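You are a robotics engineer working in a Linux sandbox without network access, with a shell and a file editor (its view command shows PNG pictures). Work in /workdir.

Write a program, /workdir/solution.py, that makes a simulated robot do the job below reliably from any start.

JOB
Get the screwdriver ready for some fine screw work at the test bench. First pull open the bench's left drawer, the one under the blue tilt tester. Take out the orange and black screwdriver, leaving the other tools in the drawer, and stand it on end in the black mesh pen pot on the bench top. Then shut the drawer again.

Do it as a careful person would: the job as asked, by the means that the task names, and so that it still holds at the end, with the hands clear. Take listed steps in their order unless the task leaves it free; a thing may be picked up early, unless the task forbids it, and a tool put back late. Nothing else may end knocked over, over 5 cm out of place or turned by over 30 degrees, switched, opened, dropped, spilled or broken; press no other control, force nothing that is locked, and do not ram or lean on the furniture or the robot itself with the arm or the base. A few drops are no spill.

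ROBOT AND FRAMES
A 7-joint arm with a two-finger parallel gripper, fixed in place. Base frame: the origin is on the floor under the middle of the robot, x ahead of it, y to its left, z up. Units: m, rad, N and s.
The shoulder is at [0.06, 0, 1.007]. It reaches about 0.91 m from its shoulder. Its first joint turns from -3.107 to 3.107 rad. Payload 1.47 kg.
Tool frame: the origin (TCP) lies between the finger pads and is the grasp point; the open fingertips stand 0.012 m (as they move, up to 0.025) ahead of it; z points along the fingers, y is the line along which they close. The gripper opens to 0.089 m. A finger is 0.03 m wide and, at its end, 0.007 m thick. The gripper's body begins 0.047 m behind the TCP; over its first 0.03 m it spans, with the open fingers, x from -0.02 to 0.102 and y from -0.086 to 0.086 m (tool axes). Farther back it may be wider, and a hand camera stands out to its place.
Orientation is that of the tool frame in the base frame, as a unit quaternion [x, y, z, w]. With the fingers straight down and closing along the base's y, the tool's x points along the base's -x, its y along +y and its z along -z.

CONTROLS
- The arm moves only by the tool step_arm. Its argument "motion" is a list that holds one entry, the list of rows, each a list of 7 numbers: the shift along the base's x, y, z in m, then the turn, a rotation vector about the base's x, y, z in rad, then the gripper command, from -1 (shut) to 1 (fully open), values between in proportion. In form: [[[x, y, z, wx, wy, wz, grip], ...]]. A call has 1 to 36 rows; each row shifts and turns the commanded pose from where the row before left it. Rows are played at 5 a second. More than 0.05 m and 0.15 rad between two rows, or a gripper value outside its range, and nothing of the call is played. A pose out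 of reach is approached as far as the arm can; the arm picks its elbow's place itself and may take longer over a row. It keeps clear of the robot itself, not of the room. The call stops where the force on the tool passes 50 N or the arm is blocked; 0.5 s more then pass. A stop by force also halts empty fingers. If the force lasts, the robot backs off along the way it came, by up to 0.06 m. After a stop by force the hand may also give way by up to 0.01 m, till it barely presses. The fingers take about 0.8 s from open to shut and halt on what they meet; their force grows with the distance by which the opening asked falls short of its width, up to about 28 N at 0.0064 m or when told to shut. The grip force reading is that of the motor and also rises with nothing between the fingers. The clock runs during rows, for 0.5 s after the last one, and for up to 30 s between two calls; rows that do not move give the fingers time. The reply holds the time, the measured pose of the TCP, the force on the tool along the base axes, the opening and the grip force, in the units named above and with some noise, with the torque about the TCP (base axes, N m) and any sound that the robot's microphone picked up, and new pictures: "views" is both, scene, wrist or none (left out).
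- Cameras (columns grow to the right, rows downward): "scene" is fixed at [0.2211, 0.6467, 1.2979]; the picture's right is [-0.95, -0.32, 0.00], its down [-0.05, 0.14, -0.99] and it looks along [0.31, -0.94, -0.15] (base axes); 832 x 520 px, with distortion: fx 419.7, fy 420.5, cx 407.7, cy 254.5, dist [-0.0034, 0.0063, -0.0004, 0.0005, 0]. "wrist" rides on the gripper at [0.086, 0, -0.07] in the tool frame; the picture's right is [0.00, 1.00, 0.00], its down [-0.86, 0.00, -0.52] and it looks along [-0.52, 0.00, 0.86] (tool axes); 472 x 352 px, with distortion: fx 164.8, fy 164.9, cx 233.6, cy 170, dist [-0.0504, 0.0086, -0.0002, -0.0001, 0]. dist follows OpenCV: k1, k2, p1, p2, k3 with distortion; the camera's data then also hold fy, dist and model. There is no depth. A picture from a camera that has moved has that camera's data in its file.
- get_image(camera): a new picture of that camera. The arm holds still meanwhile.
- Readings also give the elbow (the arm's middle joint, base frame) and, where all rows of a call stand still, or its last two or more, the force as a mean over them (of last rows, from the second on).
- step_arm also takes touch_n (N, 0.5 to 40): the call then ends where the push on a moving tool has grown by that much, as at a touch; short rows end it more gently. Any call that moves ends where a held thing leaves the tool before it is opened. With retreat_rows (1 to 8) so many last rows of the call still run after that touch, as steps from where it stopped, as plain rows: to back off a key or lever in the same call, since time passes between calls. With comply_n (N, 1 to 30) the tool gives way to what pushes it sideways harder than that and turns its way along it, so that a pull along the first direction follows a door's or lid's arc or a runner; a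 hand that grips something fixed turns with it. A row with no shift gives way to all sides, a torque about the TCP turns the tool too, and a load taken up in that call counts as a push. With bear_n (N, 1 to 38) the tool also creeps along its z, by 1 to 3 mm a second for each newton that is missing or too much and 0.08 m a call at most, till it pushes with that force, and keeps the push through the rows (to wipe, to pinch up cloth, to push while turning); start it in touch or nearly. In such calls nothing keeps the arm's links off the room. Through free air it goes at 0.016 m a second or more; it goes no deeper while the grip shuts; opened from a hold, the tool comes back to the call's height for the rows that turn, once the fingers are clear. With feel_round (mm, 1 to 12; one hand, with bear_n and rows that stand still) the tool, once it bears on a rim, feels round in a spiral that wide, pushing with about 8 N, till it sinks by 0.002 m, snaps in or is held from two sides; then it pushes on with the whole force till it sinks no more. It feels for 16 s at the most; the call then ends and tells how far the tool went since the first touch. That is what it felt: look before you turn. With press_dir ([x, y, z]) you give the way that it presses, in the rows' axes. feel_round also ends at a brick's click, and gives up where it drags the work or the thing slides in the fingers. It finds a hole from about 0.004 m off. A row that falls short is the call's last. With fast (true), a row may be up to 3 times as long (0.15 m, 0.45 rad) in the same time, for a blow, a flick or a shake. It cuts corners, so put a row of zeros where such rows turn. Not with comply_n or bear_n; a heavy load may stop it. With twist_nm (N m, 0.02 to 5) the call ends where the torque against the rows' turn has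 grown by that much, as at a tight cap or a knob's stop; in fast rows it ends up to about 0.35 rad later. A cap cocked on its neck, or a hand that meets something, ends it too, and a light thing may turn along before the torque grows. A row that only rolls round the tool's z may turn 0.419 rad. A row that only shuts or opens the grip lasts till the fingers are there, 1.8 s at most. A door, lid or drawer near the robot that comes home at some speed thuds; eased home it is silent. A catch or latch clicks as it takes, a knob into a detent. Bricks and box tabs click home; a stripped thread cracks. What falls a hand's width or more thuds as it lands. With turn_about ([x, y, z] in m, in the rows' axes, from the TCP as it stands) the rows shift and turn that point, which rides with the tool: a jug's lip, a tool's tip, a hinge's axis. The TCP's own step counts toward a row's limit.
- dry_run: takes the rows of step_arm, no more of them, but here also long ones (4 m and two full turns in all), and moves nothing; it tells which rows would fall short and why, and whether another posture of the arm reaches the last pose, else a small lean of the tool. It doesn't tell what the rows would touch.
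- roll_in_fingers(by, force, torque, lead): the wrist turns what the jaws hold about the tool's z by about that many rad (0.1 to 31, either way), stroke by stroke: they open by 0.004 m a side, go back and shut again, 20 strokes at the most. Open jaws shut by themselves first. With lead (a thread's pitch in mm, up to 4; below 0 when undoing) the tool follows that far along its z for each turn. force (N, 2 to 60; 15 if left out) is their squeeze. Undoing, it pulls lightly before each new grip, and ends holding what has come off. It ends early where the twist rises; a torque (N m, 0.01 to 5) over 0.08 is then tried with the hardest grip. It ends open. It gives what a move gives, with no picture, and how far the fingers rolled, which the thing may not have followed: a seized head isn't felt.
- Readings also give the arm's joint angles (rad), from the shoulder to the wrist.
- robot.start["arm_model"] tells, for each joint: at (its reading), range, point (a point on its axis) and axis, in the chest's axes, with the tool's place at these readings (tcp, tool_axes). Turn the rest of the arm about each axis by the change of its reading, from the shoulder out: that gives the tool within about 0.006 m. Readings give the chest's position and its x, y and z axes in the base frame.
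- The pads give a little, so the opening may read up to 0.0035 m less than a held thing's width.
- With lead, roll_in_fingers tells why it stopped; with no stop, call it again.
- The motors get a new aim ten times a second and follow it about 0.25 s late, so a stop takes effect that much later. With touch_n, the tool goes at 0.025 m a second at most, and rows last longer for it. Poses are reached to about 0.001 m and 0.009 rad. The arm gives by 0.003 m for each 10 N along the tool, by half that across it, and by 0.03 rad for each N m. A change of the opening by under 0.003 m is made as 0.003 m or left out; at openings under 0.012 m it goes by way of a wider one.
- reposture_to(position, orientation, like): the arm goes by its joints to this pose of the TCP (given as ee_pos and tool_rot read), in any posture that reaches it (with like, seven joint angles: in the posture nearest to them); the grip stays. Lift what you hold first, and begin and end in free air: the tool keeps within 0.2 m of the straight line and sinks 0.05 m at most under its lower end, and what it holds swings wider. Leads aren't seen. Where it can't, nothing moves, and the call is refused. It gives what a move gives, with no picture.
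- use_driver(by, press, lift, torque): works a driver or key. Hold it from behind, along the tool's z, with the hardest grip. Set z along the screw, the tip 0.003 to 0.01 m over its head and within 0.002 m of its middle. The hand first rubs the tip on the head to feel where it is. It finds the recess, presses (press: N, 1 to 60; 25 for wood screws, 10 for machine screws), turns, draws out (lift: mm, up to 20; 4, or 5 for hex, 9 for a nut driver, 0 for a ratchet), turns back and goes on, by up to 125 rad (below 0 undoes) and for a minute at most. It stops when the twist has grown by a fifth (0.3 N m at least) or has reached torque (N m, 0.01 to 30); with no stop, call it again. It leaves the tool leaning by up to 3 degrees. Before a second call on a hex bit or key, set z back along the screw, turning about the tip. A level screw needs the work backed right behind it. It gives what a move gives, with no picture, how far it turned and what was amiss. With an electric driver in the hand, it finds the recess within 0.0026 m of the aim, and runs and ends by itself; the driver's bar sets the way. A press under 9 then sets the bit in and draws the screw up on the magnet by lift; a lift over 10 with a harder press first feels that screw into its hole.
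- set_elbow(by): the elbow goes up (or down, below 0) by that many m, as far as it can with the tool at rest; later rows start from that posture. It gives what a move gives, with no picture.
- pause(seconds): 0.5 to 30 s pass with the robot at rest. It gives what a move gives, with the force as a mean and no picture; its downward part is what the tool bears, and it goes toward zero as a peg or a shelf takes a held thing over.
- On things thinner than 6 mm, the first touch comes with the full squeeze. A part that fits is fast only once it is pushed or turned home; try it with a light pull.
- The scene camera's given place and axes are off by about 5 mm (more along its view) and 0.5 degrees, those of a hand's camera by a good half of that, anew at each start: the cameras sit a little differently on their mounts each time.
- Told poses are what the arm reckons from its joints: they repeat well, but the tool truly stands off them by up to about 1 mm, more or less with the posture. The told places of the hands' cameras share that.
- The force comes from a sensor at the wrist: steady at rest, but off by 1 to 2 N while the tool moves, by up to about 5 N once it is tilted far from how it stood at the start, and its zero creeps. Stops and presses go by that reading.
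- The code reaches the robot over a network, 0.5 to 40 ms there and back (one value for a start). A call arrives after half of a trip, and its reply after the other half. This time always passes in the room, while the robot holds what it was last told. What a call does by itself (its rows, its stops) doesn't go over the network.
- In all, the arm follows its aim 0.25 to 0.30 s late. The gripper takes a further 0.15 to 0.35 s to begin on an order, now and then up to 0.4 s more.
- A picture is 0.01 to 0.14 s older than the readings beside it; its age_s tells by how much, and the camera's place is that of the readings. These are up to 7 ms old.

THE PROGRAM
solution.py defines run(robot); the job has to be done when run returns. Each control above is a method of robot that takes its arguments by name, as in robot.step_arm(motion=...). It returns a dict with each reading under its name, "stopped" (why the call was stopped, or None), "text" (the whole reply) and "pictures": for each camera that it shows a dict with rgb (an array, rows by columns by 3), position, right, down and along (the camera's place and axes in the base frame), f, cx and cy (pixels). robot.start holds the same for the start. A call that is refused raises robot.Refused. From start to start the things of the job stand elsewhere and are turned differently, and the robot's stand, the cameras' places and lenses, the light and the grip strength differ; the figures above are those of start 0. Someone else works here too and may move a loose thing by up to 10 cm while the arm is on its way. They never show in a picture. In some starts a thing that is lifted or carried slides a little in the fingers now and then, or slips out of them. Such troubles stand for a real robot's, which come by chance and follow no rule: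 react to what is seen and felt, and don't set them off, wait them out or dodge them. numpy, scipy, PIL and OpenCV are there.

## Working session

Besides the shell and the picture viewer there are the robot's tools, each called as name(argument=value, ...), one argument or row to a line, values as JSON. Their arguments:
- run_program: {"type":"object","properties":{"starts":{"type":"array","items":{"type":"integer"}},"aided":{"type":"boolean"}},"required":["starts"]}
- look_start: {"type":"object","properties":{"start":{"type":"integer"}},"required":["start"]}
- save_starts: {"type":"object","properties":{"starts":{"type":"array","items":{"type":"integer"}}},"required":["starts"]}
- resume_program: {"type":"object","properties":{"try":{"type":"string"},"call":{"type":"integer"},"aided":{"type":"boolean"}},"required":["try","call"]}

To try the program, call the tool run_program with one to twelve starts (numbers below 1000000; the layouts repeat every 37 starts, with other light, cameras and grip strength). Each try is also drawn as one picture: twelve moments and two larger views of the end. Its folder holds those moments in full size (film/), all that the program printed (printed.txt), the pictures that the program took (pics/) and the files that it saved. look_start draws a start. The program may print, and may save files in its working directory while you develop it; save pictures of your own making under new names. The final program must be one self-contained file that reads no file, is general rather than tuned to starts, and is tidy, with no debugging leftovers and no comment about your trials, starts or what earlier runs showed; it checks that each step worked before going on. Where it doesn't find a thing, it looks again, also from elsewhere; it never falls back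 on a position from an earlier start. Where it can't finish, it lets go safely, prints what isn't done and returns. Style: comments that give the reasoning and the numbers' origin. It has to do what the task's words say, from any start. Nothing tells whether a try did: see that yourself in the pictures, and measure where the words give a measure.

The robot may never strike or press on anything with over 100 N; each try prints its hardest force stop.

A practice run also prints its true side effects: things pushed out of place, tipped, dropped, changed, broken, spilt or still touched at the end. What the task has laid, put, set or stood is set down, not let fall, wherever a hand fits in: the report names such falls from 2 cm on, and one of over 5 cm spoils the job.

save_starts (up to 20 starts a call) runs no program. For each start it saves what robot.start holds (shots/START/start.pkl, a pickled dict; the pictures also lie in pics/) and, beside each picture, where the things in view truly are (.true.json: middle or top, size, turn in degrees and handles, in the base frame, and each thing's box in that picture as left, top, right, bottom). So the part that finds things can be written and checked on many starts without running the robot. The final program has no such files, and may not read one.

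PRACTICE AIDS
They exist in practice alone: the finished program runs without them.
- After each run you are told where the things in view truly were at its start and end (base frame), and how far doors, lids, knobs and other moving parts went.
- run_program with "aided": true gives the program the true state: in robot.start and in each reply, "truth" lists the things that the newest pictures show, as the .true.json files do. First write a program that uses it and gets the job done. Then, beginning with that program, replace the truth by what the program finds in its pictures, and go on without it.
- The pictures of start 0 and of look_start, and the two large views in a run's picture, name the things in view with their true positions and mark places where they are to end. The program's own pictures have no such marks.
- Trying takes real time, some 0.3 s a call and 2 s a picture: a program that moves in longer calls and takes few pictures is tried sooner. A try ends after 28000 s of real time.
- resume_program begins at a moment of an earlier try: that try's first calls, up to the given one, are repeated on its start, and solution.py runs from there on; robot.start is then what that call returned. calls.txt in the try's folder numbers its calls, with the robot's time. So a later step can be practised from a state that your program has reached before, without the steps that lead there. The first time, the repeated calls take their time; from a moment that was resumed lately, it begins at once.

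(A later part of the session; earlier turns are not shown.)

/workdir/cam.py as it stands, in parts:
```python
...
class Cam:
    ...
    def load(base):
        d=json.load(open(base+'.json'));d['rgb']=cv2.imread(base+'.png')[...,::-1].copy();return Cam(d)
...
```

run_program(
  starts=[62,63,64,65,66,67,68,69,70,71,72,73],
)

```text
start 62: the program ran to its end; ended at 219 s after 96 calls; force stops 0; side effects: none; picture: runs/023_start62/film.png
truly, at the start (base frame, m): left test bench drawer middle [0.185, -0.849, 0.778], slid to 0.0 (shut 0.0, open 0.415); pen pot middle [0.043, -0.693, 0.951], turned -156.0 degrees
truly, at the end (base frame, m): left test bench drawer middle [0.185, -0.849, 0.778], slid to -0.0 (shut 0.0, open 0.415); cross screwdriver middle [0.03, -0.664, 1.004], turned 113.0 degrees; pen pot middle [0.043, -0.693, 0.951], turned -156.0 degrees; return key middle [0.365, -0.756, 0.943], slid to -0.0 (shut 0.0, open 0.005); gauge power switch middle [-0.05, -0.756, 0.95], turned to -7.0 degrees (shut -7.0, open 7.0); start key middle [0.425, -0.756, 0.943], slid to -0.0 (shut 0.0, open 0.005); tilt plate middle [0.283, -0.87, 0.978], turned to -0.0 degrees (shut 0.0, open 45.0); tilt tester power switch middle [0.485, -0.756, 0.945], turned to -7.0 degrees (shut -7.0, open 7.0); zero key middle [-0.145, -0.756, 0.948], slid to -0.0 (shut 0.0, open 0.005)
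truly, parts that move: left test bench drawer slides from 0 (shut) to 415 (open) mm: 0 at the start, 0 to 415 on the way, -0 at the end; return key slides from 0 (shut) to 5 (open) mm: -0 at the start, -0 to -0 on the way, -0 at the end; start key slides from 0 (shut) to 5 (open) mm: -0 at the start, -0 to -0 on the way, -0 at the end; tilt tester power switch turns from -7 (shut) to 7 (open) degrees: -7 at the start, -7 to -7 on the way, -7 at the end; tilt plate turns from 0 (shut) to 45 (open) degrees: -0 at the start, -0 to -0 on the way, -0 at the end; gauge power switch turns from -7 (shut) to 7 (open) degrees: -7 at the start, -7 to -7 on the way, -7 at the end; zero key slides from 0 (shut) to 5 (open) mm: -0 at the start, -0 to -0 on the way, -0 at the end; gauge pad slides from 0 (shut) to 20 (open) mm: -0 at the start, -0 to -0 on the way, -0 at the end

start 63: the program ran to its end; ended at 259 s after 124 calls; force stops 0; side effects: none; picture: runs/023_start63/film.png
truly, at the start (base frame, m): left test bench drawer middle [0.235, -0.849, 0.778], slid to 0.0 (shut 0.0, open 0.415); pen pot middle [0.08, -0.685, 0.949], turned -90.0 degrees
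truly, at the end (base frame, m): left test bench drawer middle [0.235, -0.849, 0.778], slid to 0.0 (shut 0.0, open 0.415); cross screwdriver middle [0.079, -0.679, 1.005], turned 66.0 degrees; pen pot middle [0.08, -0.685, 0.949], turned -90.0 degrees; return key middle [0.415, -0.756, 0.943], slid to -0.0 (shut 0.0, open 0.005); gauge power switch middle [0.0, -0.756, 0.95], turned to -7.0 degrees (shut -7.0, open 7.0); start key middle [0.475, -0.756, 0.943], slid to -0.0 (shut 0.0, open 0.005); tilt plate middle [0.333, -0.87, 0.978], turned to -0.0 degrees (shut 0.0, open 45.0); tilt tester power switch middle [0.535, -0.756, 0.945], turned to -7.0 degrees (shut -7.0, open 7.0); zero key middle [-0.095, -0.756, 0.948], slid to -0.0 (shut 0.0, open 0.005)
truly, parts that move: left test bench drawer slides from 0 (shut) to 415 (open) mm: 0 at the start, 0 to 415 on the way, 0 at the end; return key slides from 0 (shut) to 5 (open) mm: -0 at the start, -0 to -0 on the way, -0 at the end; start key slides from 0 (shut) to 5 (open) mm: -0 at the start, -0 to -0 on the way, -0 at the end; tilt tester power switch turns from -7 (shut) to 7 (open) degrees: -7 at the start, -7 to -7 on the way, -7 at the end; tilt plate turns from 0 (shut) to 45 (open) degrees: -0 at the start, -0 to -0 on the way, -0 at the end; gauge power switch turns from -7 (shut) to 7 (open) degrees: -7 at the start, -7 to -7 on the way, -7 at the end; zero key slides from 0 (shut) to 5 (open) mm: -0 at the start, -0 to -0 on the way, -0 at the end; gauge pad slides from 0 (shut) to 20 (open) mm: -0 at the start, -0 to -0 on the way, -0 at the end

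start 64: the program ran to its end; ended at 211 s after 100 calls; force stops 0; side effects: none; picture: runs/023_start64/film.png
truly, at the start (base frame, m): left test bench drawer middle [0.185, -0.799, 0.778], slid to 0.0 (shut 0.0, open 0.415); pen pot middle [0.03, -0.635, 0.949], turned -90.0 degrees
truly, at the end (base frame, m): left test bench drawer middle [0.185, -0.799, 0.778], slid to 0.0001 (shut 0.0, open 0.415); cross screwdriver middle [0.029, -0.631, 1.005], turned 115.0 degrees; pen pot middle [0.03, -0.635, 0.949], turned -90.0 degrees; return key middle [0.365, -0.706, 0.943], slid to -0.0 (shut 0.0, open 0.005); gauge power switch middle [-0.05, -0.706, 0.95], turned to -7.0 degrees (shut -7.0, open 7.0); start key middle [0.425, -0.706, 0.943], slid to -0.0 (shut 0.0, open 0.005); tilt plate middle [0.283, -0.82, 0.978], turned to -0.0 degrees (shut 0.0, open 45.0); tilt tester power switch middle [0.485, -0.706, 0.945], turned to -7.0 degrees (shut -7.0, open 7.0); zero key middle [-0.145, -0.706, 0.948], slid to -0.0 (shut 0.0, open 0.005)
truly, parts that move: left test bench drawer slides from 0 (shut) to 415 (open) mm: 0 at the start, 0 to 415 on the way, 0.1 at the end; return key slides from 0 (shut) to 5 (open) mm: -0 at the start, -0 to -0 on the way, -0 at the end; start key slides from 0 (shut) to 5 (open) mm: -0 at the start, -0 to -0 on the way, -0 at the end; tilt tester power switch turns from -7 (shut) to 7 (open) degrees: -7 at the start, -7 to -7 on the way, -7 at the end; tilt plate turns from 0 (shut) to 45 (open) degrees: -0 at the start, -0 to -0 on the way, -0 at the end; gauge power switch turns from -7 (shut) to 7 (open) degrees: -7 at the start, -7 to -7 on the way, -7 at the end; zero key slides from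 0 (shut) to 5 (open) mm: -0 at the start, -0 to -0 on the way, -0 at the end; gauge pad slides from 0 (shut) to 20 (open) mm: -0 at the start, -0 to -0 on the way, -0 at the end

start 65: the program ran to its end; ended at 206 s after 94 calls; force stops 0; side effects: none; picture: runs/023_start65/film.png
truly, at the start (base frame, m): left test bench drawer middle [0.185, -0.899, 0.778], slid to 0.0 (shut 0.0, open 0.415); pen pot middle [0.03, -0.735, 0.949], turned -90.0 degrees
truly, at the end (base frame, m): left test bench drawer middle [0.185, -0.899, 0.778], slid to 0.0001 (shut 0.0, open 0.415); cross screwdriver middle [0.027, -0.73, 1.005], turned 118.0 degrees; pen pot middle [0.03, -0.735, 0.949], turned -90.0 degrees; return key middle [0.365, -0.806, 0.943], slid to -0.0 (shut 0.0, open 0.005); start key middle [0.425, -0.806, 0.943], slid to -0.0 (shut 0.0, open 0.005); gauge power switch middle [-0.05, -0.806, 0.95], turned to -7.0 degrees (shut -7.0, open 7.0); tilt plate middle [0.283, -0.92, 0.978], turned to -0.0 degrees (shut 0.0, open 45.0); tilt tester power switch middle [0.485, -0.806, 0.945], turned to -7.0 degrees (shut -7.0, open 7.0); zero key middle [-0.145, -0.806, 0.948], slid to -0.0 (shut 0.0, open 0.005)
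truly, parts that move: left test bench drawer slides from 0 (shut) to 415 (open) mm: 0 at the start, 0 to 414.9 on the way, 0.1 at the end; return key slides from 0 (shut) to 5 (open) mm: -0 at the start, -0 to -0 on the way, -0 at the end; start key slides from 0 (shut) to 5 (open) mm: -0 at the start, -0 to -0 on the way, -0 at the end; tilt tester power switch turns from -7 (shut) to 7 (open) degrees: -7 at the start, -7 to -7 on the way, -7 at the end; tilt plate turns from 0 (shut) to 45 (open) degrees: -0 at the start, -0 to -0 on the way, -0 at the end; gauge power switch turns from -7 (shut) to 7 (open) degrees: -7 at the start, -7 to -7 on the way, -7 at the end; zero key slides from 0 (shut) to 5 (open) mm: -0 at the start, -0 to -0 on the way, -0 at the end; gauge pad slides from 0 (shut) to 20 (open) mm: -0 at the start, -0 to -0 on the way, -0 at the end

start 66: the program ran to its end; ended at 206 s after 93 calls; force stops 0; side effects: none; picture: runs/023_start66/film.png
truly, at the start (base frame, m): left test bench drawer middle [0.185, -0.849, 0.778], slid to 0.0 (shut 0.0, open 0.415); pen pot middle [0.03, -0.685, 0.949], turned -90.0 degrees
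truly, at the end (base frame, m): left test bench drawer middle [0.185, -0.849, 0.778], slid to -0.0 (shut 0.0, open 0.415); cross screwdriver middle [0.032, -0.68, 1.005], turned 60.0 degrees; pen pot middle [0.03, -0.685, 0.949], turned -90.0 degrees; return key middle [0.365, -0.756, 0.943], slid to -0.0 (shut 0.0, open 0.005); gauge power switch middle [-0.05, -0.756, 0.95], turned to -7.0 degrees (shut -7.0, open 7.0); start key middle [0.425, -0.756, 0.943], slid to -0.0 (shut 0.0, open 0.005); tilt plate middle [0.283, -0.87, 0.978], turned to -0.0 degrees (shut 0.0, open 45.0); tilt tester power switch middle [0.485, -0.756, 0.945], turned to -7.0 degrees (shut -7.0, open 7.0); zero key middle [-0.145, -0.756, 0.948], slid to -0.0 (shut 0.0, open 0.005)
truly, parts that move: left test bench drawer slides from 0 (shut) to 415 (open) mm: 0 at the start, 0 to 415 on the way, -0 at the end; return key slides from 0 (shut) to 5 (open) mm: -0 at the start, -0 to -0 on the way, -0 at the end; start key slides from 0 (shut) to 5 (open) mm: -0 at the start, -0 to -0 on the way, -0 at the end; tilt tester power switch turns from -7 (shut) to 7 (open) degrees: -7 at the start, -7 to -7 on the way, -7 at the end; tilt plate turns from 0 (shut) to 45 (open) degrees: -0 at the start, -0 to -0 on the way, -0 at the end; gauge power switch turns from -7 (shut) to 7 (open) degrees: -7 at the start, -7 to -7 on the way, -7 at the end; zero key slides from 0 (shut) to 5 (open) mm: -0 at the start, -0 to -0 on the way, -0 at the end; gauge pad slides from 0 (shut) to 20 (open) mm: -0 at the start, -0 to -0 on the way, -0 at the end

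start 67: the program ran to its end; ended at 198 s after 95 calls; force stops 0; side effects: none; picture: runs/023_start67/film.png
truly, at the start (base frame, m): left test bench drawer middle [0.185, -0.849, 0.778], slid to 0.0 (shut 0.0, open 0.415); pen pot middle [0.03, -0.685, 0.949], turned -90.0 degrees
truly, at the end (base frame, m): left test bench drawer middle [0.185, -0.849, 0.778], slid to 0.0001 (shut 0.0, open 0.415); cross screwdriver middle [0.031, -0.684, 1.005], turned 65.0 degrees; pen pot middle [0.03, -0.685, 0.949], turned -90.0 degrees; return key middle [0.365, -0.756, 0.943], slid to -0.0 (shut 0.0, open 0.005); start key middle [0.425, -0.756, 0.943], slid to -0.0 (shut 0.0, open 0.005); gauge power switch middle [-0.05, -0.756, 0.95], turned to -7.0 degrees (shut -7.0, open 7.0); tilt plate middle [0.283, -0.87, 0.978], turned to -0.0 degrees (shut 0.0, open 45.0); tilt tester power switch middle [0.485, -0.756, 0.945], turned to -7.0 degrees (shut -7.0, open 7.0); zero key middle [-0.145, -0.756, 0.948], slid to -0.0 (shut 0.0, open 0.005)
truly, parts that move: left test bench drawer slides from 0 (shut) to 415 (open) mm: 0 at the start, 0 to 415 on the way, 0.1 at the end; return key slides from 0 (shut) to 5 (open) mm: -0 at the start, -0 to -0 on the way, -0 at the end; start key slides from 0 (shut) to 5 (open) mm: -0 at the start, -0 to -0 on the way, -0 at the end; tilt tester power switch turns from -7 (shut) to 7 (open) degrees: -7 at the start, -7 to -7 on the way, -7 at the end; tilt plate turns from 0 (shut) to 45 (open) degrees: -0 at the start, -0 to -0 on the way, -0 at the end; gauge power switch turns from -7 (shut) to 7 (open) degrees: -7 at the start, -7 to -7 on the way, -7 at the end; zero key slides from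 0 (shut) to 5 (open) mm: -0 at the start, -0 to -0 on the way, -0 at the end; gauge pad slides from 0 (shut) to 20 (open) mm: -0 at the start, -0 to -0 on the way, -0 at the end

start 68: the program ran to its end; ended at 215 s after 97 calls; force stops 0; side effects: none; picture: runs/023_start68/film.png
truly, at the start (base frame, m): left test bench drawer middle [0.135, -0.899, 0.778], slid to 0.0 (shut 0.0, open 0.415); pen pot middle [-0.02, -0.735, 0.949], turned -90.0 degrees
truly, at the end (base frame, m): left test bench drawer middle [0.135, -0.899, 0.778], slid to 0.0 (shut 0.0, open 0.415); cross screwdriver middle [-0.025, -0.733, 1.005], turned 136.0 degrees; pen pot middle [-0.02, -0.735, 0.949], turned -90.0 degrees; return key middle [0.315, -0.806, 0.943], slid to -0.0 (shut 0.0, open 0.005); gauge power switch middle [-0.1, -0.806, 0.95], turned to -7.0 degrees (shut -7.0, open 7.0); start key middle [0.375, -0.806, 0.943], slid to -0.0 (shut 0.0, open 0.005); tilt plate middle [0.233, -0.92, 0.978], turned to -0.0 degrees (shut 0.0, open 45.0); tilt tester power switch middle [0.435, -0.806, 0.945], turned to -7.0 degrees (shut -7.0, open 7.0); zero key middle [-0.195, -0.806, 0.948], slid to -0.0 (shut 0.0, open 0.005)
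truly, parts that move: left test bench drawer slides from 0 (shut) to 415 (open) mm: 0 at the start, 0 to 415 on the way, 0 at the end; return key slides from 0 (shut) to 5 (open) mm: -0 at the start, -0 to -0 on the way, -0 at the end; start key slides from 0 (shut) to 5 (open) mm: -0 at the start, -0 to -0 on the way, -0 at the end; tilt tester power switch turns from -7 (shut) to 7 (open) degrees: -7 at the start, -7 to -7 on the way, -7 at the end; tilt plate turns from 0 (shut) to 45 (open) degrees: -0 at the start, -0 to -0 on the way, -0 at the end; gauge power switch turns from -7 (shut) to 7 (open) degrees: -7 at the start, -7 to -7 on the way, -7 at the end; zero key slides from 0 (shut) to 5 (open) mm: -0 at the start, -0 to -0 on the way, -0 at the end; gauge pad slides from 0 (shut) to 20 (open) mm: -0 at the start, -0 to -0 on the way, -0 at the end

start 69: the program ran to its end; ended at 210 s after 98 calls; force stops 0; side effects: none; picture: runs/023_start69/film.png
truly, at the start (base frame, m): left test bench drawer middle [0.185, -0.899, 0.778], slid to 0.0 (shut 0.0, open 0.415); pen pot middle [0.03, -0.735, 0.949], turned -90.0 degrees
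truly, at the end (base frame, m): left test bench drawer middle [0.185, -0.899, 0.778], slid to 0.0001 (shut 0.0, open 0.415); cross screwdriver middle [0.033, -0.728, 1.005], turned 36.0 degrees; pen pot middle [0.03, -0.735, 0.949], turned -90.0 degrees; return key middle [0.365, -0.806, 0.943], slid to -0.0 (shut 0.0, open 0.005); start key middle [0.425, -0.806, 0.943], slid to -0.0 (shut 0.0, open 0.005); gauge power switch middle [-0.05, -0.806, 0.95], turned to -7.0 degrees (shut -7.0, open 7.0); tilt plate middle [0.283, -0.92, 0.978], turned to -0.0 degrees (shut 0.0, open 45.0); tilt tester power switch middle [0.485, -0.806, 0.945], turned to -7.0 degrees (shut -7.0, open 7.0); zero key middle [-0.145, -0.806, 0.948], slid to -0.0 (shut 0.0, open 0.005)
truly, parts that move: left test bench drawer slides from 0 (shut) to 415 (open) mm: 0 at the start, 0 to 415 on the way, 0.1 at the end; return key slides from 0 (shut) to 5 (open) mm: -0 at the start, -0 to -0 on the way, -0 at the end; start key slides from 0 (shut) to 5 (open) mm: -0 at the start, -0 to -0 on the way, -0 at the end; tilt tester power switch turns from -7 (shut) to 7 (open) degrees: -7 at the start, -7 to -7 on the way, -7 at the end; tilt plate turns from 0 (shut) to 45 (open) degrees: -0 at the start, -0 to -0 on the way, -0 at the end; gauge power switch turns from -7 (shut) to 7 (open) degrees: -7 at the start, -7 to -7 on the way, -7 at the end; zero key slides from 0 (shut) to 5 (open) mm: -0 at the start, -0 to -0 on the way, -0 at the end; gauge pad slides from 0 (shut) to 20 (open) mm: -0 at the start, -0 to -0 on the way, -0 at the end

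start 70: the program ran to its end; ended at 245 s after 113 calls; force stops 0; side effects: none; picture: runs/023_start70/film.png
truly, at the start (base frame, m): left test bench drawer middle [0.135, -0.849, 0.778], slid to 0.0 (shut 0.0, open 0.415); pen pot middle [-0.02, -0.685, 0.949], turned -90.0 degrees
truly, at the end (base frame, m): left test bench drawer middle [0.135, -0.849, 0.778], slid to 0.0 (shut 0.0, open 0.415); cross screwdriver middle [-0.023, -0.681, 1.005], turned 70.0 degrees; pen pot middle [-0.02, -0.685, 0.949], turned -90.0 degrees; return key middle [0.315, -0.756, 0.943], slid to -0.0 (shut 0.0, open 0.005); start key middle [0.375, -0.756, 0.943], slid to -0.0 (shut 0.0, open 0.005); gauge power switch middle [-0.1, -0.756, 0.95], turned to -7.0 degrees (shut -7.0, open 7.0); tilt plate middle [0.233, -0.87, 0.978], turned to -0.0 degrees (shut 0.0, open 45.0); tilt tester power switch middle [0.435, -0.756, 0.945], turned to -7.0 degrees (shut -7.0, open 7.0); zero key middle [-0.195, -0.756, 0.948], slid to -0.0 (shut 0.0, open 0.005)
truly, parts that move: left test bench drawer slides from 0 (shut) to 415 (open) mm: 0 at the start, 0 to 415 on the way, 0 at the end; return key slides from 0 (shut) to 5 (open) mm: -0 at the start, -0 to -0 on the way, -0 at the end; start key slides from 0 (shut) to 5 (open) mm: -0 at the start, -0 to -0 on the way, -0 at the end; tilt tester power switch turns from -7 (shut) to 7 (open) degrees: -7 at the start, -7 to -7 on the way, -7 at the end; tilt plate turns from 0 (shut) to 45 (open) degrees: -0 at the start, -0 to -0 on the way, -0 at the end; gauge power switch turns from -7 (shut) to 7 (open) degrees: -7 at the start, -7 to -7 on the way, -7 at the end; zero key slides from 0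 (shut) to 5 (open) mm: -0 at the start, -0 to -0 on the way, -0 at the end; gauge pad slides from 0 (shut) to 20 (open) mm: -0 at the start, -0 to -0 on the way, -0 at the end

start 71: the program ran to its end; ended at 215 s after 98 calls; force stops 0; side effects: none; picture: runs/023_start71/film.png
truly, at the start (base frame, m): left test bench drawer middle [0.235, -0.849, 0.778], slid to 0.0 (shut 0.0, open 0.415); pen pot middle [0.08, -0.685, 0.949], turned -90.0 degrees
truly, at the end (base frame, m): left test bench drawer middle [0.235, -0.849, 0.778], slid to 0.0 (shut 0.0, open 0.415); cross screwdriver middle [0.08, -0.68, 1.005], turned 65.0 degrees; pen pot middle [0.08, -0.685, 0.949], turned -90.0 degrees; return key middle [0.415, -0.756, 0.943], slid to -0.0 (shut 0.0, open 0.005); start key middle [0.475, -0.756, 0.943], slid to -0.0 (shut 0.0, open 0.005); gauge power switch middle [0.0, -0.756, 0.95], turned to -7.0 degrees (shut -7.0, open 7.0); tilt plate middle [0.333, -0.87, 0.978], turned to -0.0 degrees (shut 0.0, open 45.0); tilt tester power switch middle [0.535, -0.756, 0.945], turned to -7.0 degrees (shut -7.0, open 7.0); zero key middle [-0.095, -0.756, 0.948], slid to -0.0 (shut 0.0, open 0.005)
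truly, parts that move: left test bench drawer slides from 0 (shut) to 415 (open) mm: 0 at the start, 0 to 414.1 on the way, 0 at the end; return key slides from 0 (shut) to 5 (open) mm: -0 at the start, -0 to -0 on the way, -0 at the end; start key slides from 0 (shut) to 5 (open) mm: -0 at the start, -0 to -0 on the way, -0 at the end; tilt tester power switch turns from -7 (shut) to 7 (open) degrees: -7 at the start, -7 to -7 on the way, -7 at the end; tilt plate turns from 0 (shut) to 45 (open) degrees: -0 at the start, -0 to -0 on the way, -0 at the end; gauge power switch turns from -7 (shut) to 7 (open) degrees: -7 at the start, -7 to -7 on the way, -7 at the end; zero key slides from 0 (shut) to 5 (open) mm: -0 at the start, -0 to -0 on the way, -0 at the end; gauge pad slides from 0 (shut) to 20 (open) mm: -0 at the start, -0 to -0 on the way, -0 at the end

start 72: the program ran to its end; ended at 217 s after 100 calls; force stops 0; side effects: none; picture: runs/023_start72/film.png
truly, at the start (base frame, m): left test bench drawer middle [0.235, -0.849, 0.778], slid to 0.0 (shut 0.0, open 0.415); pen pot middle [0.08, -0.685, 0.949], turned -90.0 degrees
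truly, at the end (base frame, m): left test bench drawer middle [0.235, -0.849, 0.778], slid to -0.0 (shut 0.0, open 0.415); cross screwdriver middle [0.079, -0.677, 1.005], turned 63.0 degrees; pen pot middle [0.08, -0.685, 0.949], turned -90.0 degrees; return key middle [0.415, -0.756, 0.943], slid to -0.0 (shut 0.0, open 0.005); gauge power switch middle [0.0, -0.756, 0.95], turned to -7.0 degrees (shut -7.0, open 7.0); start key middle [0.475, -0.756, 0.943], slid to -0.0 (shut 0.0, open 0.005); tilt plate middle [0.333, -0.87, 0.978], turned to -0.0 degrees (shut 0.0, open 45.0); tilt tester power switch middle [0.535, -0.756, 0.945], turned to -7.0 degrees (shut -7.0, open 7.0); zero key middle [-0.095, -0.756, 0.948], slid to -0.0 (shut 0.0, open 0.005)
truly, parts that move: left test bench drawer slides from 0 (shut) to 415 (open) mm: 0 at the start, 0 to 415 on the way, -0 at the end; return key slides from 0 (shut) to 5 (open) mm: -0 at the start, -0 to -0 on the way, -0 at the end; start key slides from 0 (shut) to 5 (open) mm: -0 at the start, -0 to -0 on the way, -0 at the end; tilt tester power switch turns from -7 (shut) to 7 (open) degrees: -7 at the start, -7 to -7 on the way, -7 at the end; tilt plate turns from 0 (shut) to 45 (open) degrees: -0 at the start, -0 to -0 on the way, -0 at the end; gauge power switch turns from -7 (shut) to 7 (open) degrees: -7 at the start, -7 to -7 on the way, -7 at the end; zero key slides from 0 (shut) to 5 (open) mm: -0 at the start, -0 to -0 on the way, -0 at the end; gauge pad slides from 0 (shut) to 20 (open) mm: -0 at the start, -0 to -0 on the way, -0 at the end

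start 73: the program ran to its end; ended at 201 s after 92 calls; force stops 0; side effects: none; picture: runs/023_start73/film.png
truly, at the start (base frame, m): left test bench drawer middle [0.135, -0.899, 0.778], slid to 0.0 (shut 0.0, open 0.415); pen pot middle [-0.02, -0.735, 0.949], turned -90.0 degrees
truly, at the end (base frame, m): left test bench drawer middle [0.135, -0.899, 0.778], slid to 0.0 (shut 0.0, open 0.415); cross screwdriver middle [-0.024, -0.726, 1.005], turned 115.0 degrees; pen pot middle [-0.02, -0.735, 0.949], turned -90.0 degrees; return key middle [0.315, -0.806, 0.943], slid to -0.0 (shut 0.0, open 0.005); start key middle [0.375, -0.806, 0.943], slid to -0.0 (shut 0.0, open 0.005); gauge power switch middle [-0.1, -0.806, 0.95], turned to -7.0 degrees (shut -7.0, open 7.0); tilt plate middle [0.233, -0.92, 0.978], turned to -0.0 degrees (shut 0.0, open 45.0); tilt tester power switch middle [0.435, -0.806, 0.945], turned to -7.0 degrees (shut -7.0, open 7.0); zero key middle [-0.195, -0.806, 0.948], slid to -0.0 (shut 0.0, open 0.005)
truly, parts that move: left test bench drawer slides from 0 (shut) to 415 (open) mm: 0 at the start, 0 to 414 on the way, 0 at the end; return key slides from 0 (shut) to 5 (open) mm: -0 at the start, -0 to -0 on the way, -0 at the end; start key slides from 0 (shut) to 5 (open) mm: -0 at the start, -0 to -0 on the way, -0 at the end; tilt tester power switch turns from -7 (shut) to 7 (open) degrees: -7 at the start, -7 to -7 on the way, -7 at the end; tilt plate turns from 0 (shut) to 45 (open) degrees: -0 at the start, -0 to -0 on the way, -0 at the end; gauge power switch turns from -7 (shut) to 7 (open) degrees: -7 at the start, -7 to -7 on the way, -7 at the end; zero key slides from 0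 (shut) to 5 (open) mm: -0 at the start, -0 to -0 on the way, -0 at the end; gauge pad slides from 0 (shut) to 20 (open) mm: -0 at the start, -0 to -0 on the way, -0 at the end
```

run_program(
  starts=[740001,740002,740003,740004,740005,740006,740007,740008,740009,740010,740011,740012],
)

```text
start 740001: the program ran to its end; ended at 257 s after 120 calls; force stops 0; side effects: none; picture: runs/024_start740001/film.png
truly, at the start (base frame, m): left test bench drawer middle [0.185, -0.849, 0.778], slid to 0.0 (shut 0.0, open 0.415); pen pot middle [0.03, -0.685, 0.949], turned -90.0 degrees
truly, at the end (base frame, m): left test bench drawer middle [0.185, -0.849, 0.778], slid to -0.0 (shut 0.0, open 0.415); cross screwdriver middle [0.031, -0.678, 1.005], turned 111.0 degrees; pen pot middle [0.03, -0.685, 0.949], turned -90.0 degrees; return key middle [0.365, -0.756, 0.943], slid to -0.0 (shut 0.0, open 0.005); gauge power switch middle [-0.05, -0.756, 0.95], turned to -7.0 degrees (shut -7.0, open 7.0); start key middle [0.425, -0.756, 0.943], slid to -0.0 (shut 0.0, open 0.005); tilt plate middle [0.283, -0.87, 0.978], turned to -0.0 degrees (shut 0.0, open 45.0); tilt tester power switch middle [0.485, -0.756, 0.945], turned to -7.0 degrees (shut -7.0, open 7.0); zero key middle [-0.145, -0.756, 0.948], slid to -0.0 (shut 0.0, open 0.005)
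truly, parts that move: left test bench drawer slides from 0 (shut) to 415 (open) mm: 0 at the start, 0 to 415 on the way, -0 at the end; return key slides from 0 (shut) to 5 (open) mm: -0 at the start, -0 to -0 on the way, -0 at the end; start key slides from 0 (shut) to 5 (open) mm: -0 at the start, -0 to -0 on the way, -0 at the end; tilt tester power switch turns from -7 (shut) to 7 (open) degrees: -7 at the start, -7 to -7 on the way, -7 at the end; tilt plate turns from 0 (shut) to 45 (open) degrees: -0 at the start, -0 to -0 on the way, -0 at the end; gauge power switch turns from -7 (shut) to 7 (open) degrees: -7 at the start, -7 to -7 on the way, -7 at the end; zero key slides from 0 (shut) to 5 (open) mm: -0 at the start, -0 to -0 on the way, -0 at the end; gauge pad slides from 0 (shut) to 20 (open) mm: -0 at the start, -0 to -0 on the way, -0 at the end

start 740002: the program ran to its end; ended at 211 s after 96 calls; force stops 0; side effects: none; picture: runs/024_start740002/film.png
truly, at the start (base frame, m): left test bench drawer middle [0.135, -0.899, 0.778], slid to 0.0 (shut 0.0, open 0.415); pen pot middle [-0.02, -0.735, 0.949], turned -90.0 degrees
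truly, at the end (base frame, m): left test bench drawer middle [0.135, -0.899, 0.778], slid to 0.0 (shut 0.0, open 0.415); cross screwdriver middle [-0.022, -0.73, 1.005], turned 110.0 degrees; pen pot middle [-0.02, -0.735, 0.949], turned -90.0 degrees; return key middle [0.315, -0.806, 0.943], slid to -0.0 (shut 0.0, open 0.005); start key middle [0.375, -0.806, 0.943], slid to -0.0 (shut 0.0, open 0.005); gauge power switch middle [-0.1, -0.806, 0.95], turned to -7.0 degrees (shut -7.0, open 7.0); tilt plate middle [0.233, -0.92, 0.978], turned to -0.0 degrees (shut 0.0, open 45.0); tilt tester power switch middle [0.435, -0.806, 0.945], turned to -7.0 degrees (shut -7.0, open 7.0); zero key middle [-0.195, -0.806, 0.948], slid to -0.0 (shut 0.0, open 0.005)
truly, parts that move: left test bench drawer slides from 0 (shut) to 415 (open) mm: 0 at the start, 0 to 415 on the way, 0 at the end; return key slides from 0 (shut) to 5 (open) mm: -0 at the start, -0 to -0 on the way, -0 at the end; start key slides from 0 (shut) to 5 (open) mm: -0 at the start, -0 to -0 on the way, -0 at the end; tilt tester power switch turns from -7 (shut) to 7 (open) degrees: -7 at the start, -7 to -7 on the way, -7 at the end; tilt plate turns from 0 (shut) to 45 (open) degrees: -0 at the start, -0 to -0 on the way, -0 at the end; gauge power switch turns from -7 (shut) to 7 (open) degrees: -7 at the start, -7 to -7 on the way, -7 at the end; zero key slides from 0 (shut) to 5 (open) mm: -0 at the start, -0 to -0 on the way, -0 at the end; gauge pad slides from 0 (shut) to 20 (open) mm: -0 at the start, -0 to -0 on the way, -0 at the end

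start 740003: the program ran to its end; ended at 205 s after 94 calls; force stops 0; side effects: none; picture: runs/024_start740003/film.png
truly, at the start (base frame, m): left test bench drawer middle [0.185, -0.849, 0.778], slid to 0.0 (shut 0.0, open 0.415); pen pot middle [0.03, -0.685, 0.949], turned -90.0 degrees
truly, at the end (base frame, m): left test bench drawer middle [0.185, -0.849, 0.778], slid to -0.0 (shut 0.0, open 0.415); cross screwdriver middle [0.029, -0.685, 1.005], turned 110.0 degrees; pen pot middle [0.03, -0.685, 0.949], turned -90.0 degrees; return key middle [0.365, -0.756, 0.943], slid to -0.0 (shut 0.0, open 0.005); gauge power switch middle [-0.05, -0.756, 0.95], turned to -7.0 degrees (shut -7.0, open 7.0); start key middle [0.425, -0.756, 0.943], slid to -0.0 (shut 0.0, open 0.005); tilt plate middle [0.283, -0.87, 0.978], turned to -0.0 degrees (shut 0.0, open 45.0); tilt tester power switch middle [0.485, -0.756, 0.945], turned to -7.0 degrees (shut -7.0, open 7.0); zero key middle [-0.145, -0.756, 0.948], slid to -0.0 (shut 0.0, open 0.005)
truly, parts that move: left test bench drawer slides from 0 (shut) to 415 (open) mm: 0 at the start, 0 to 415 on the way, -0 at the end; return key slides from 0 (shut) to 5 (open) mm: -0 at the start, -0 to -0 on the way, -0 at the end; start key slides from 0 (shut) to 5 (open) mm: -0 at the start, -0 to -0 on the way, -0 at the end; tilt tester power switch turns from -7 (shut) to 7 (open) degrees: -7 at the start, -7 to -7 on the way, -7 at the end; tilt plate turns from 0 (shut) to 45 (open) degrees: -0 at the start, -0 to -0 on the way, -0 at the end; gauge power switch turns from -7 (shut) to 7 (open) degrees: -7 at the start, -7 to -7 on the way, -7 at the end; zero key slides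 from 0 (shut) to 5 (open) mm: -0 at the start, -0 to -0 on the way, -0 at the end; gauge pad slides from 0 (shut) to 20 (open) mm: -0 at the start, -0 to -0 on the way, -0 at the end

start 740004: the program ran to its end; ended at 304 s after 143 calls; force stops 0; side effects: none; picture: runs/024_start740004/film.png
truly, at the start (base frame, m): left test bench drawer middle [0.235, -0.849, 0.778], slid to 0.0 (shut 0.0, open 0.415); pen pot middle [0.08, -0.685, 0.949], turned -90.0 degrees
truly, at the end (base frame, m): left test bench drawer middle [0.235, -0.849, 0.778], slid to -0.0 (shut 0.0, open 0.415); cross screwdriver middle [0.081, -0.679, 1.005], turned 115.0 degrees; pen pot middle [0.08, -0.685, 0.949], turned -90.0 degrees; return key middle [0.415, -0.756, 0.943], slid to -0.0 (shut 0.0, open 0.005); gauge power switch middle [0.0, -0.756, 0.95], turned to -7.0 degrees (shut -7.0, open 7.0); start key middle [0.475, -0.756, 0.943], slid to -0.0 (shut 0.0, open 0.005); tilt plate middle [0.333, -0.87, 0.978], turned to -0.0 degrees (shut 0.0, open 45.0); tilt tester power switch middle [0.535, -0.756, 0.945], turned to -7.0 degrees (shut -7.0, open 7.0); zero key middle [-0.095, -0.756, 0.948], slid to -0.0 (shut 0.0, open 0.005)
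truly, parts that move: left test bench drawer slides from 0 (shut) to 415 (open) mm: 0 at the start, 0 to 415 on the way, -0 at the end; return key slides from 0 (shut) to 5 (open) mm: -0 at the start, -0 to -0 on the way, -0 at the end; start key slides from 0 (shut) to 5 (open) mm: -0 at the start, -0 to -0 on the way, -0 at the end; tilt tester power switch turns from -7 (shut) to 7 (open) degrees: -7 at the start, -7 to -7 on the way, -7 at the end; tilt plate turns from 0 (shut) to 45 (open) degrees: -0 at the start, -0 to -0 on the way, -0 at the end; gauge power switch turns from -7 (shut) to 7 (open) degrees: -7 at the start, -7 to -7 on the way, -7 at the end; zero key slides from 0 (shut) to 5 (open) mm: -0 at the start, -0 to -0 on the way, -0 at the end; gauge pad slides from 0 (shut) to 20 (open) mm: -0 at the start, -0 to -0 on the way, -0 at the end

start 740005: the program ran to its end; ended at 221 s after 101 calls; force stops 0; side effects: none; picture: runs/024_start740005/film.png
truly, at the start (base frame, m): left test bench drawer middle [0.185, -0.899, 0.778], slid to 0.0 (shut 0.0, open 0.415); pen pot middle [0.03, -0.735, 0.949], turned -90.0 degrees
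truly, at the end (base frame, m): left test bench drawer middle [0.185, -0.899, 0.778], slid to -0.0 (shut 0.0, open 0.415); cross screwdriver middle [0.027, -0.73, 1.005], turned 114.0 degrees; pen pot middle [0.03, -0.735, 0.949], turned -90.0 degrees; return key middle [0.365, -0.806, 0.943], slid to -0.0 (shut 0.0, open 0.005); gauge power switch middle [-0.05, -0.806, 0.95], turned to -7.0 degrees (shut -7.0, open 7.0); start key middle [0.425, -0.806, 0.943], slid to -0.0 (shut 0.0, open 0.005); tilt plate middle [0.283, -0.92, 0.978], turned to -0.0 degrees (shut 0.0, open 45.0); tilt tester power switch middle [0.485, -0.806, 0.945], turned to -7.0 degrees (shut -7.0, open 7.0); zero key middle [-0.145, -0.806, 0.948], slid to -0.0 (shut 0.0, open 0.005)
truly, parts that move: left test bench drawer slides from 0 (shut) to 415 (open) mm: 0 at the start, 0 to 415 on the way, -0 at the end; return key slides from 0 (shut) to 5 (open) mm: -0 at the start, -0 to -0 on the way, -0 at the end; start key slides from 0 (shut) to 5 (open) mm: -0 at the start, -0 to -0 on the way, -0 at the end; tilt tester power switch turns from -7 (shut) to 7 (open) degrees: -7 at the start, -7 to -7 on the way, -7 at the end; tilt plate turns from 0 (shut) to 45 (open) degrees: -0 at the start, -0 to -0 on the way, -0 at the end; gauge power switch turns from -7 (shut) to 7 (open) degrees: -7 at the start, -7 to -7 on the way, -7 at the end; zero key slides from 0 (shut) to 5 (open) mm: -0 at the start, -0 to -0 on the way, -0 at the end; gauge pad slides from 0 (shut) to 20 (open) mm: -0 at the start, -0 to -0 on the way, -0 at the end

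start 740006: the program ran to its end; ended at 285 s after 139 calls; force stops 0; side effects: none; picture: runs/024_start740006/film.png
truly, at the start (base frame, m): left test bench drawer middle [0.185, -0.849, 0.778], slid to 0.0 (shut 0.0, open 0.415); pen pot middle [0.03, -0.685, 0.949], turned -90.0 degrees
truly, at the end (base frame, m): left test bench drawer middle [0.185, -0.849, 0.778], slid to 0.0 (shut 0.0, open 0.415); cross screwdriver middle [0.027, -0.68, 1.005], turned 120.0 degrees; pen pot middle [0.03, -0.685, 0.949], turned -90.0 degrees; return key middle [0.365, -0.756, 0.943], slid to -0.0 (shut 0.0, open 0.005); gauge power switch middle [-0.05, -0.756, 0.95], turned to -7.0 degrees (shut -7.0, open 7.0); start key middle [0.425, -0.756, 0.943], slid to -0.0 (shut 0.0, open 0.005); tilt plate middle [0.283, -0.87, 0.978], turned to -0.0 degrees (shut 0.0, open 45.0); tilt tester power switch middle [0.485, -0.756, 0.945], turned to -7.0 degrees (shut -7.0, open 7.0); zero key middle [-0.145, -0.756, 0.948], slid to -0.0 (shut 0.0, open 0.005)
truly, parts that move: left test bench drawer slides from 0 (shut) to 415 (open) mm: 0 at the start, 0 to 415 on the way, 0 at the end; return key slides from 0 (shut) to 5 (open) mm: -0 at the start, -0 to -0 on the way, -0 at the end; start key slides from 0 (shut) to 5 (open) mm: -0 at the start, -0 to -0 on the way, -0 at the end; tilt tester power switch turns from -7 (shut) to 7 (open) degrees: -7 at the start, -7 to -7 on the way, -7 at the end; tilt plate turns from 0 (shut) to 45 (open) degrees: -0 at the start, -0 to -0 on the way, -0 at the end; gauge power switch turns from -7 (shut) to 7 (open) degrees: -7 at the start, -7 to -7 on the way, -7 at the end; zero key slides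 from 0 (shut) to 5 (open) mm: -0 at the start, -0 to -0 on the way, -0 at the end; gauge pad slides from 0 (shut) to 20 (open) mm: -0 at the start, -0 to -0 on the way, -0 at the end

start 740007: the program ran to its end; ended at 269 s after 132 calls; force stops 0; side effects: none; picture: runs/024_start740007/film.png
truly, at the start (base frame, m): left test bench drawer middle [0.661, -0.54, 0.778], slid to 0.0 (shut 0.0, open 0.415); pen pot middle [0.435, -0.534, 0.949], turned -45.0 degrees
truly, at the end (base frame, m): left test bench drawer middle [0.661, -0.54, 0.778], slid to -0.0 (shut 0.0, open 0.415); cross screwdriver middle [0.431, -0.53, 1.005], turned 155.0 degrees; pen pot middle [0.435, -0.534, 0.949], turned -45.0 degrees; return key middle [0.722, -0.347, 0.943], slid to -0.0 (shut 0.0, open 0.005); gauge power switch middle [0.429, -0.641, 0.95], turned to -7.0 degrees (shut -7.0, open 7.0); start key middle [0.765, -0.304, 0.943], slid to -0.0 (shut 0.0, open 0.005); tilt plate middle [0.745, -0.485, 0.978], turned to -0.0 degrees (shut 0.0, open 45.0); tilt tester power switch middle [0.807, -0.262, 0.945], turned to -7.0 degrees (shut -7.0, open 7.0); zero key middle [0.362, -0.708, 0.948], slid to -0.0 (shut 0.0, open 0.005)
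truly, parts that move: left test bench drawer slides from 0 (shut) to 415 (open) mm: 0 at the start, 0 to 415 on the way, -0 at the end; return key slides from 0 (shut) to 5 (open) mm: -0 at the start, -0 to -0 on the way, -0 at the end; start key slides from 0 (shut) to 5 (open) mm: -0 at the start, -0 to -0 on the way, -0 at the end; tilt tester power switch turns from -7 (shut) to 7 (open) degrees: -7 at the start, -7 to -7 on the way, -7 at the end; tilt plate turns from 0 (shut) to 45 (open) degrees: -0 at the start, -0 to -0 on the way, -0 at the end; gauge power switch turns from -7 (shut) to 7 (open) degrees: -7 at the start, -7 to -7 on the way, -7 at the end; zero key slides from 0 (shut) to 5 (open) mm: -0 at the start, -0 to -0 on the way, -0 at the end; gauge pad slides from 0 (shut) to 20 (open) mm: -0 at the start, -0 to -0 on the way, -0 at the end

start 740008: the program ran to its end; ended at 217 s after 100 calls; force stops 0; side effects: none; picture: runs/024_start740008/film.png
truly, at the start (base frame, m): left test bench drawer middle [0.235, -0.799, 0.778], slid to 0.0 (shut 0.0, open 0.415); pen pot middle [0.084, -0.644, 0.949], turned -92.0 degrees
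truly, at the end (base frame, m): left test bench drawer middle [0.235, -0.799, 0.778], slid to 0.0 (shut 0.0, open 0.415); cross screwdriver middle [0.085, -0.64, 1.005], turned 60.0 degrees; pen pot middle [0.084, -0.644, 0.949], turned -92.0 degrees; return key middle [0.415, -0.706, 0.943], slid to -0.0 (shut 0.0, open 0.005); gauge power switch middle [0.0, -0.706, 0.95], turned to -7.0 degrees (shut -7.0, open 7.0); start key middle [0.475, -0.706, 0.943], slid to -0.0 (shut 0.0, open 0.005); tilt plate middle [0.333, -0.82, 0.978], turned to -0.0 degrees (shut 0.0, open 45.0); tilt tester power switch middle [0.535, -0.706, 0.945], turned to -7.0 degrees (shut -7.0, open 7.0); zero key middle [-0.095, -0.706, 0.948], slid to -0.0 (shut 0.0, open 0.005)
truly, parts that move: left test bench drawer slides from 0 (shut) to 415 (open) mm: 0 at the start, 0 to 414.2 on the way, 0 at the end; return key slides from 0 (shut) to 5 (open) mm: -0 at the start, -0 to -0 on the way, -0 at the end; start key slides from 0 (shut) to 5 (open) mm: -0 at the start, -0 to -0 on the way, -0 at the end; tilt tester power switch turns from -7 (shut) to 7 (open) degrees: -7 at the start, -7 to -7 on the way, -7 at the end; tilt plate turns from 0 (shut) to 45 (open) degrees: -0 at the start, -0 to -0 on the way, -0 at the end; gauge power switch turns from -7 (shut) to 7 (open) degrees: -7 at the start, -7 to -7 on the way, -7 at the end; zero key slides from 0 (shut) to 5 (open) mm: -0 at the start, -0 to -0 on the way, -0 at the end; gauge pad slides from 0 (shut) to 20 (open) mm: -0 at the start, -0 to -0 on the way, -0 at the end

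start 740009: the program ran to its end; ended at 257 s after 120 calls; force stops 0; side effects: none; picture: runs/024_start740009/film.png
truly, at the start (base frame, m): left test bench drawer middle [0.661, -0.469, 0.778], slid to 0.0 (shut 0.0, open 0.415); pen pot middle [0.435, -0.463, 0.949], turned -45.0 degrees
truly, at the end (base frame, m): left test bench drawer middle [0.661, -0.469, 0.778], slid to 0.0 (shut 0.0, open 0.415); cross screwdriver middle [0.427, -0.458, 1.005], turned 155.0 degrees; pen pot middle [0.435, -0.463, 0.949], turned -45.0 degrees; return key middle [0.722, -0.276, 0.943], slid to -0.0 (shut 0.0, open 0.005); start key middle [0.764, -0.234, 0.943], slid to -0.0 (shut 0.0, open 0.005); gauge power switch middle [0.429, -0.57, 0.95], turned to -7.0 degrees (shut -7.0, open 7.0); tilt plate middle [0.745, -0.415, 0.978], turned to -0.0 degrees (shut 0.0, open 45.0); tilt tester power switch middle [0.807, -0.191, 0.945], turned to -7.0 degrees (shut -7.0, open 7.0); zero key middle [0.362, -0.637, 0.948], slid to -0.0 (shut 0.0, open 0.005)
truly, parts that move: left test bench drawer slides from 0 (shut) to 415 (open) mm: 0 at the start, 0 to 412 on the way, 0 at the end; return key slides from 0 (shut) to 5 (open) mm: -0 at the start, -0 to -0 on the way, -0 at the end; start key slides from 0 (shut) to 5 (open) mm: -0 at the start, -0 to -0 on the way, -0 at the end; tilt tester power switch turns from -7 (shut) to 7 (open) degrees: -7 at the start, -7 to -7 on the way, -7 at the end; tilt plate turns from 0 (shut) to 45 (open) degrees: -0 at the start, -0 to -0 on the way, -0 at the end; gauge power switch turns from -7 (shut) to 7 (open) degrees: -7 at the start, -7 to -7 on the way, -7 at the end; zero key slides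 from 0 (shut) to 5 (open) mm: -0 at the start, -0 to -0 on the way, -0 at the end; gauge pad slides from 0 (shut) to 20 (open) mm: -0 at the start, -0 to -0 on the way, -0 at the end

start 740010: the program ran to its end; ended at 199 s after 92 calls; force stops 0; side effects: none; picture: runs/024_start740010/film.png
truly, at the start (base frame, m): left test bench drawer middle [0.185, -0.849, 0.778], slid to 0.0 (shut 0.0, open 0.415); pen pot middle [0.03, -0.685, 0.949], turned -90.0 degrees
truly, at the end (base frame, m): left test bench drawer middle [0.185, -0.849, 0.778], slid to -0.0 (shut 0.0, open 0.415); cross screwdriver middle [0.03, -0.677, 1.005], turned 66.0 degrees; pen pot middle [0.03, -0.685, 0.949], turned -90.0 degrees; return key middle [0.365, -0.756, 0.943], slid to -0.0 (shut 0.0, open 0.005); gauge power switch middle [-0.05, -0.756, 0.95], turned to -7.0 degrees (shut -7.0, open 7.0); start key middle [0.425, -0.756, 0.943], slid to -0.0 (shut 0.0, open 0.005); tilt plate middle [0.283, -0.87, 0.978], turned to -0.0 degrees (shut 0.0, open 45.0); tilt tester power switch middle [0.485, -0.756, 0.945], turned to -7.0 degrees (shut -7.0, open 7.0); zero key middle [-0.145, -0.756, 0.948], slid to -0.0 (shut 0.0, open 0.005)
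truly, parts that move: left test bench drawer slides from 0 (shut) to 415 (open) mm: 0 at the start, 0 to 415 on the way, -0 at the end; return key slides from 0 (shut) to 5 (open) mm: -0 at the start, -0 to -0 on the way, -0 at the end; start key slides from 0 (shut) to 5 (open) mm: -0 at the start, -0 to -0 on the way, -0 at the end; tilt tester power switch turns from -7 (shut) to 7 (open) degrees: -7 at the start, -7 to -7 on the way, -7 at the end; tilt plate turns from 0 (shut) to 45 (open) degrees: -0 at the start, -0 to -0 on the way, -0 at the end; gauge power switch turns from -7 (shut) to 7 (open) degrees: -7 at the start, -7 to -7 on the way, -7 at the end; zero key slides from 0 (shut) to 5 (open) mm: -0 at the start, -0 to -0 on the way, -0 at the end; gauge pad slides from 0 (shut) to 20 (open) mm: -0 at the start, -0 to -0 on the way, -0 at the end

start 740011: the program ran to its end; ended at 206 s after 94 calls; force stops 0; side effects: none; picture: runs/024_start740011/film.png
truly, at the start (base frame, m): left test bench drawer middle [0.235, -0.799, 0.778], slid to 0.0 (shut 0.0, open 0.415); pen pot middle [0.08, -0.635, 0.949], turned -90.0 degrees
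truly, at the end (base frame, m): left test bench drawer middle [0.235, -0.799, 0.778], slid to -0.0 (shut 0.0, open 0.415); cross screwdriver middle [0.079, -0.633, 1.005], turned 61.0 degrees; pen pot middle [0.08, -0.635, 0.949], turned -90.0 degrees; return key middle [0.415, -0.706, 0.943], slid to -0.0 (shut 0.0, open 0.005); start key middle [0.475, -0.706, 0.943], slid to -0.0 (shut 0.0, open 0.005); gauge power switch middle [0.0, -0.706, 0.95], turned to -7.0 degrees (shut -7.0, open 7.0); tilt plate middle [0.333, -0.82, 0.978], turned to -0.0 degrees (shut 0.0, open 45.0); tilt tester power switch middle [0.535, -0.706, 0.945], turned to -7.0 degrees (shut -7.0, open 7.0); zero key middle [-0.095, -0.706, 0.948], slid to -0.0 (shut 0.0, open 0.005)
truly, parts that move: left test bench drawer slides from 0 (shut) to 415 (open) mm: 0 at the start, 0 to 415 on the way, -0 at the end; return key slides from 0 (shut) to 5 (open) mm: -0 at the start, -0 to -0 on the way, -0 at the end; start key slides from 0 (shut) to 5 (open) mm: -0 at the start, -0 to -0 on the way, -0 at the end; tilt tester power switch turns from -7 (shut) to 7 (open) degrees: -7 at the start, -7 to -7 on the way, -7 at the end; tilt plate turns from 0 (shut) to 45 (open) degrees: -0 at the start, -0 to -0 on the way, -0 at the end; gauge power switch turns from -7 (shut) to 7 (open) degrees: -7 at the start, -7 to -7 on the way, -7 at the end; zero key slides from 0 (shut) to 5 (open) mm: -0 at the start, -0 to -0 on the way, -0 at the end; gauge pad slides from 0 (shut) to 20 (open) mm: -0 at the start, -0 to -0 on the way, -0 at the end

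start 740012: the program ran to its end; ended at 224 s after 98 calls; force stops 0; side effects: none; picture: runs/024_start740012/film.png
truly, at the start (base frame, m): left test bench drawer middle [0.235, -0.899, 0.778], slid to 0.0 (shut 0.0, open 0.415); pen pot middle [0.08, -0.735, 0.949], turned -90.0 degrees
truly, at the end (base frame, m): left test bench drawer middle [0.235, -0.899, 0.778], slid to 0.0001 (shut 0.0, open 0.415); cross screwdriver middle [0.077, -0.731, 1.005], turned 116.0 degrees; pen pot middle [0.08, -0.735, 0.949], turned -90.0 degrees; return key middle [0.415, -0.806, 0.943], slid to -0.0 (shut 0.0, open 0.005); gauge power switch middle [0.0, -0.806, 0.95], turned to -7.0 degrees (shut -7.0, open 7.0); start key middle [0.475, -0.806, 0.943], slid to -0.0 (shut 0.0, open 0.005); tilt plate middle [0.333, -0.92, 0.978], turned to -0.0 degrees (shut 0.0, open 45.0); tilt tester power switch middle [0.535, -0.806, 0.945], turned to -7.0 degrees (shut -7.0, open 7.0); zero key middle [-0.095, -0.806, 0.948], slid to -0.0 (shut 0.0, open 0.005)
truly, parts that move: left test bench drawer slides from 0 (shut) to 415 (open) mm: 0 at the start, 0 to 414.2 on the way, 0.1 at the end; return key slides from 0 (shut) to 5 (open) mm: -0 at the start, -0 to -0 on the way, -0 at the end; start key slides from 0 (shut) to 5 (open) mm: -0 at the start, -0 to -0 on the way, -0 at the end; tilt tester power switch turns from -7 (shut) to 7 (open) degrees: -7 at the start, -7 to -7 on the way, -7 at the end; tilt plate turns from 0 (shut) to 45 (open) degrees: -0 at the start, -0 to -0 on the way, -0 at the end; gauge power switch turns from -7 (shut) to 7 (open) degrees: -7 at the start, -7 to -7 on the way, -7 at the end; zero key slides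 from 0 (shut) to 5 (open) mm: -0 at the start, -0 to -0 on the way, -0 at the end; gauge pad slides from 0 (shut) to 20 (open) mm: -0 at the start, -0 to -0 on the way, -0 at the end
```

```bash
cd /workdir && cmp solution.py runs/024_start740012/solution.py && cmp solution.py old/final_v1.py && echo same; ls runs/022_start58/pics | head -8; ls runs/022_start58/pics | wc -l; cat runs/022_start58/pics/$(ls runs/022_start58/pics | grep json | sed -n 9p) | tr -d ' \n' | cut -c1-500; echo; sed -n '52,72p' runs/022_start58/calls.txt | tr '\n' '|'
```

```text
same
000_scene.json
000_scene.png
000_wrist.json
000_wrist.png
003_wrist.json
003_wrist.png
008_wrist.json
008_wrist.png
78
{"position":[0.3287,-0.484,1.0943],"right":[-1.0,0.006,0.0019],"down":[0.0059,0.9999,-0.0152],"along":[-0.002,-0.0152,-0.9999],"f":164.8,"cx":233.6,"cy":170.0,"fy":164.9,"dist":[-0.0504,0.0086,-0.0002,-0.0001,0],"model":"radial","age_s":0.042}

52 106.9 s step_arm|53 107.9 s step_arm|54 110.9 s step_arm|55 111.9 s step_arm|56 116.2 s step_arm|57 117.7 s step_arm|58 121.1 s step_arm|59 123.3 s step_arm|60 124.9 s step_arm|61 126.7 s step_arm|62 128.5 s step_arm|63 130.4 s reposture_to|64 132.2 s reposture_to|65 134.0 s reposture_to|66 135.0 s step_arm|67 136.5 s reposture_to|68 137.5 s step_arm|69 139.4 s reposture_to|70 140.4 s step_arm|71 143.4 s step_arm|72 148.7 s reposture_to|
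```

```bash
cd /workdir && cat > rounds.py <<'E'
import glob,json,re
for d in sorted(glob.glob('runs/02[234]_*')):
    C={int(l.split()[0]):(float(l.split()[1]),l.split()[3]) for l in open(d+'/calls.txt') if l[0].isdigit()}
    P={int(f.split('/')[-1][:3]):json.load(open(f)) for f in glob.glob(d+'/pics/*_wrist.json')}
    K=sorted(P); out=[]
    for a,n in zip(K,K[1:]):
        if n-a==2 and C[a+1][1]=='step_arm' and P[n]['position'][2]<0.95:
            seq=[];k=n+1
            while C[k][1]=='step_arm' and k not in P: seq.append(round(C[k][0]-C[k-1][0],1)); k+=1
            out.append(f'@{n}'+('lift' if k in P and len(seq)<=4 else str(seq)))
    if len(out)>1 or len(K)!=17: print(d[9:],len(K),*out)
E
python rounds.py
```

```text
Traceback (most recent call last):
  File "/workdir/rounds.py", line 7, in <module>
    if n-a==2 and C[a+1][1]=='step_arm' and P[n]['position'][2]<0.95:
                  ~^^^^^
KeyError: 139
```

```bash
cd /workdir && head -5 runs/022_start58/calls.txt; ls runs/022_start58/pics | grep wrist.json | cut -c1-3 | tr '\n' ' '; grep -c . runs/022_start58/calls.txt; cut -d' ' -f4 runs/022_start58/calls.txt | sort | uniq -c
```

```text
1 2.4 s reposture_to
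2 4.1 s reposture_to
3 5.1 s step_arm
4 7.0 s step_arm
5 8.4 s reposture_to
000 003 008 012 015 017 053 055 059 069 072 086 088 091 099 102 110 112 114 123 125 134 137 139 147 149 161 163 165 174 176 181 183 186 189 198 200 225 187
     60 reposture_to
    127 step_arm
```

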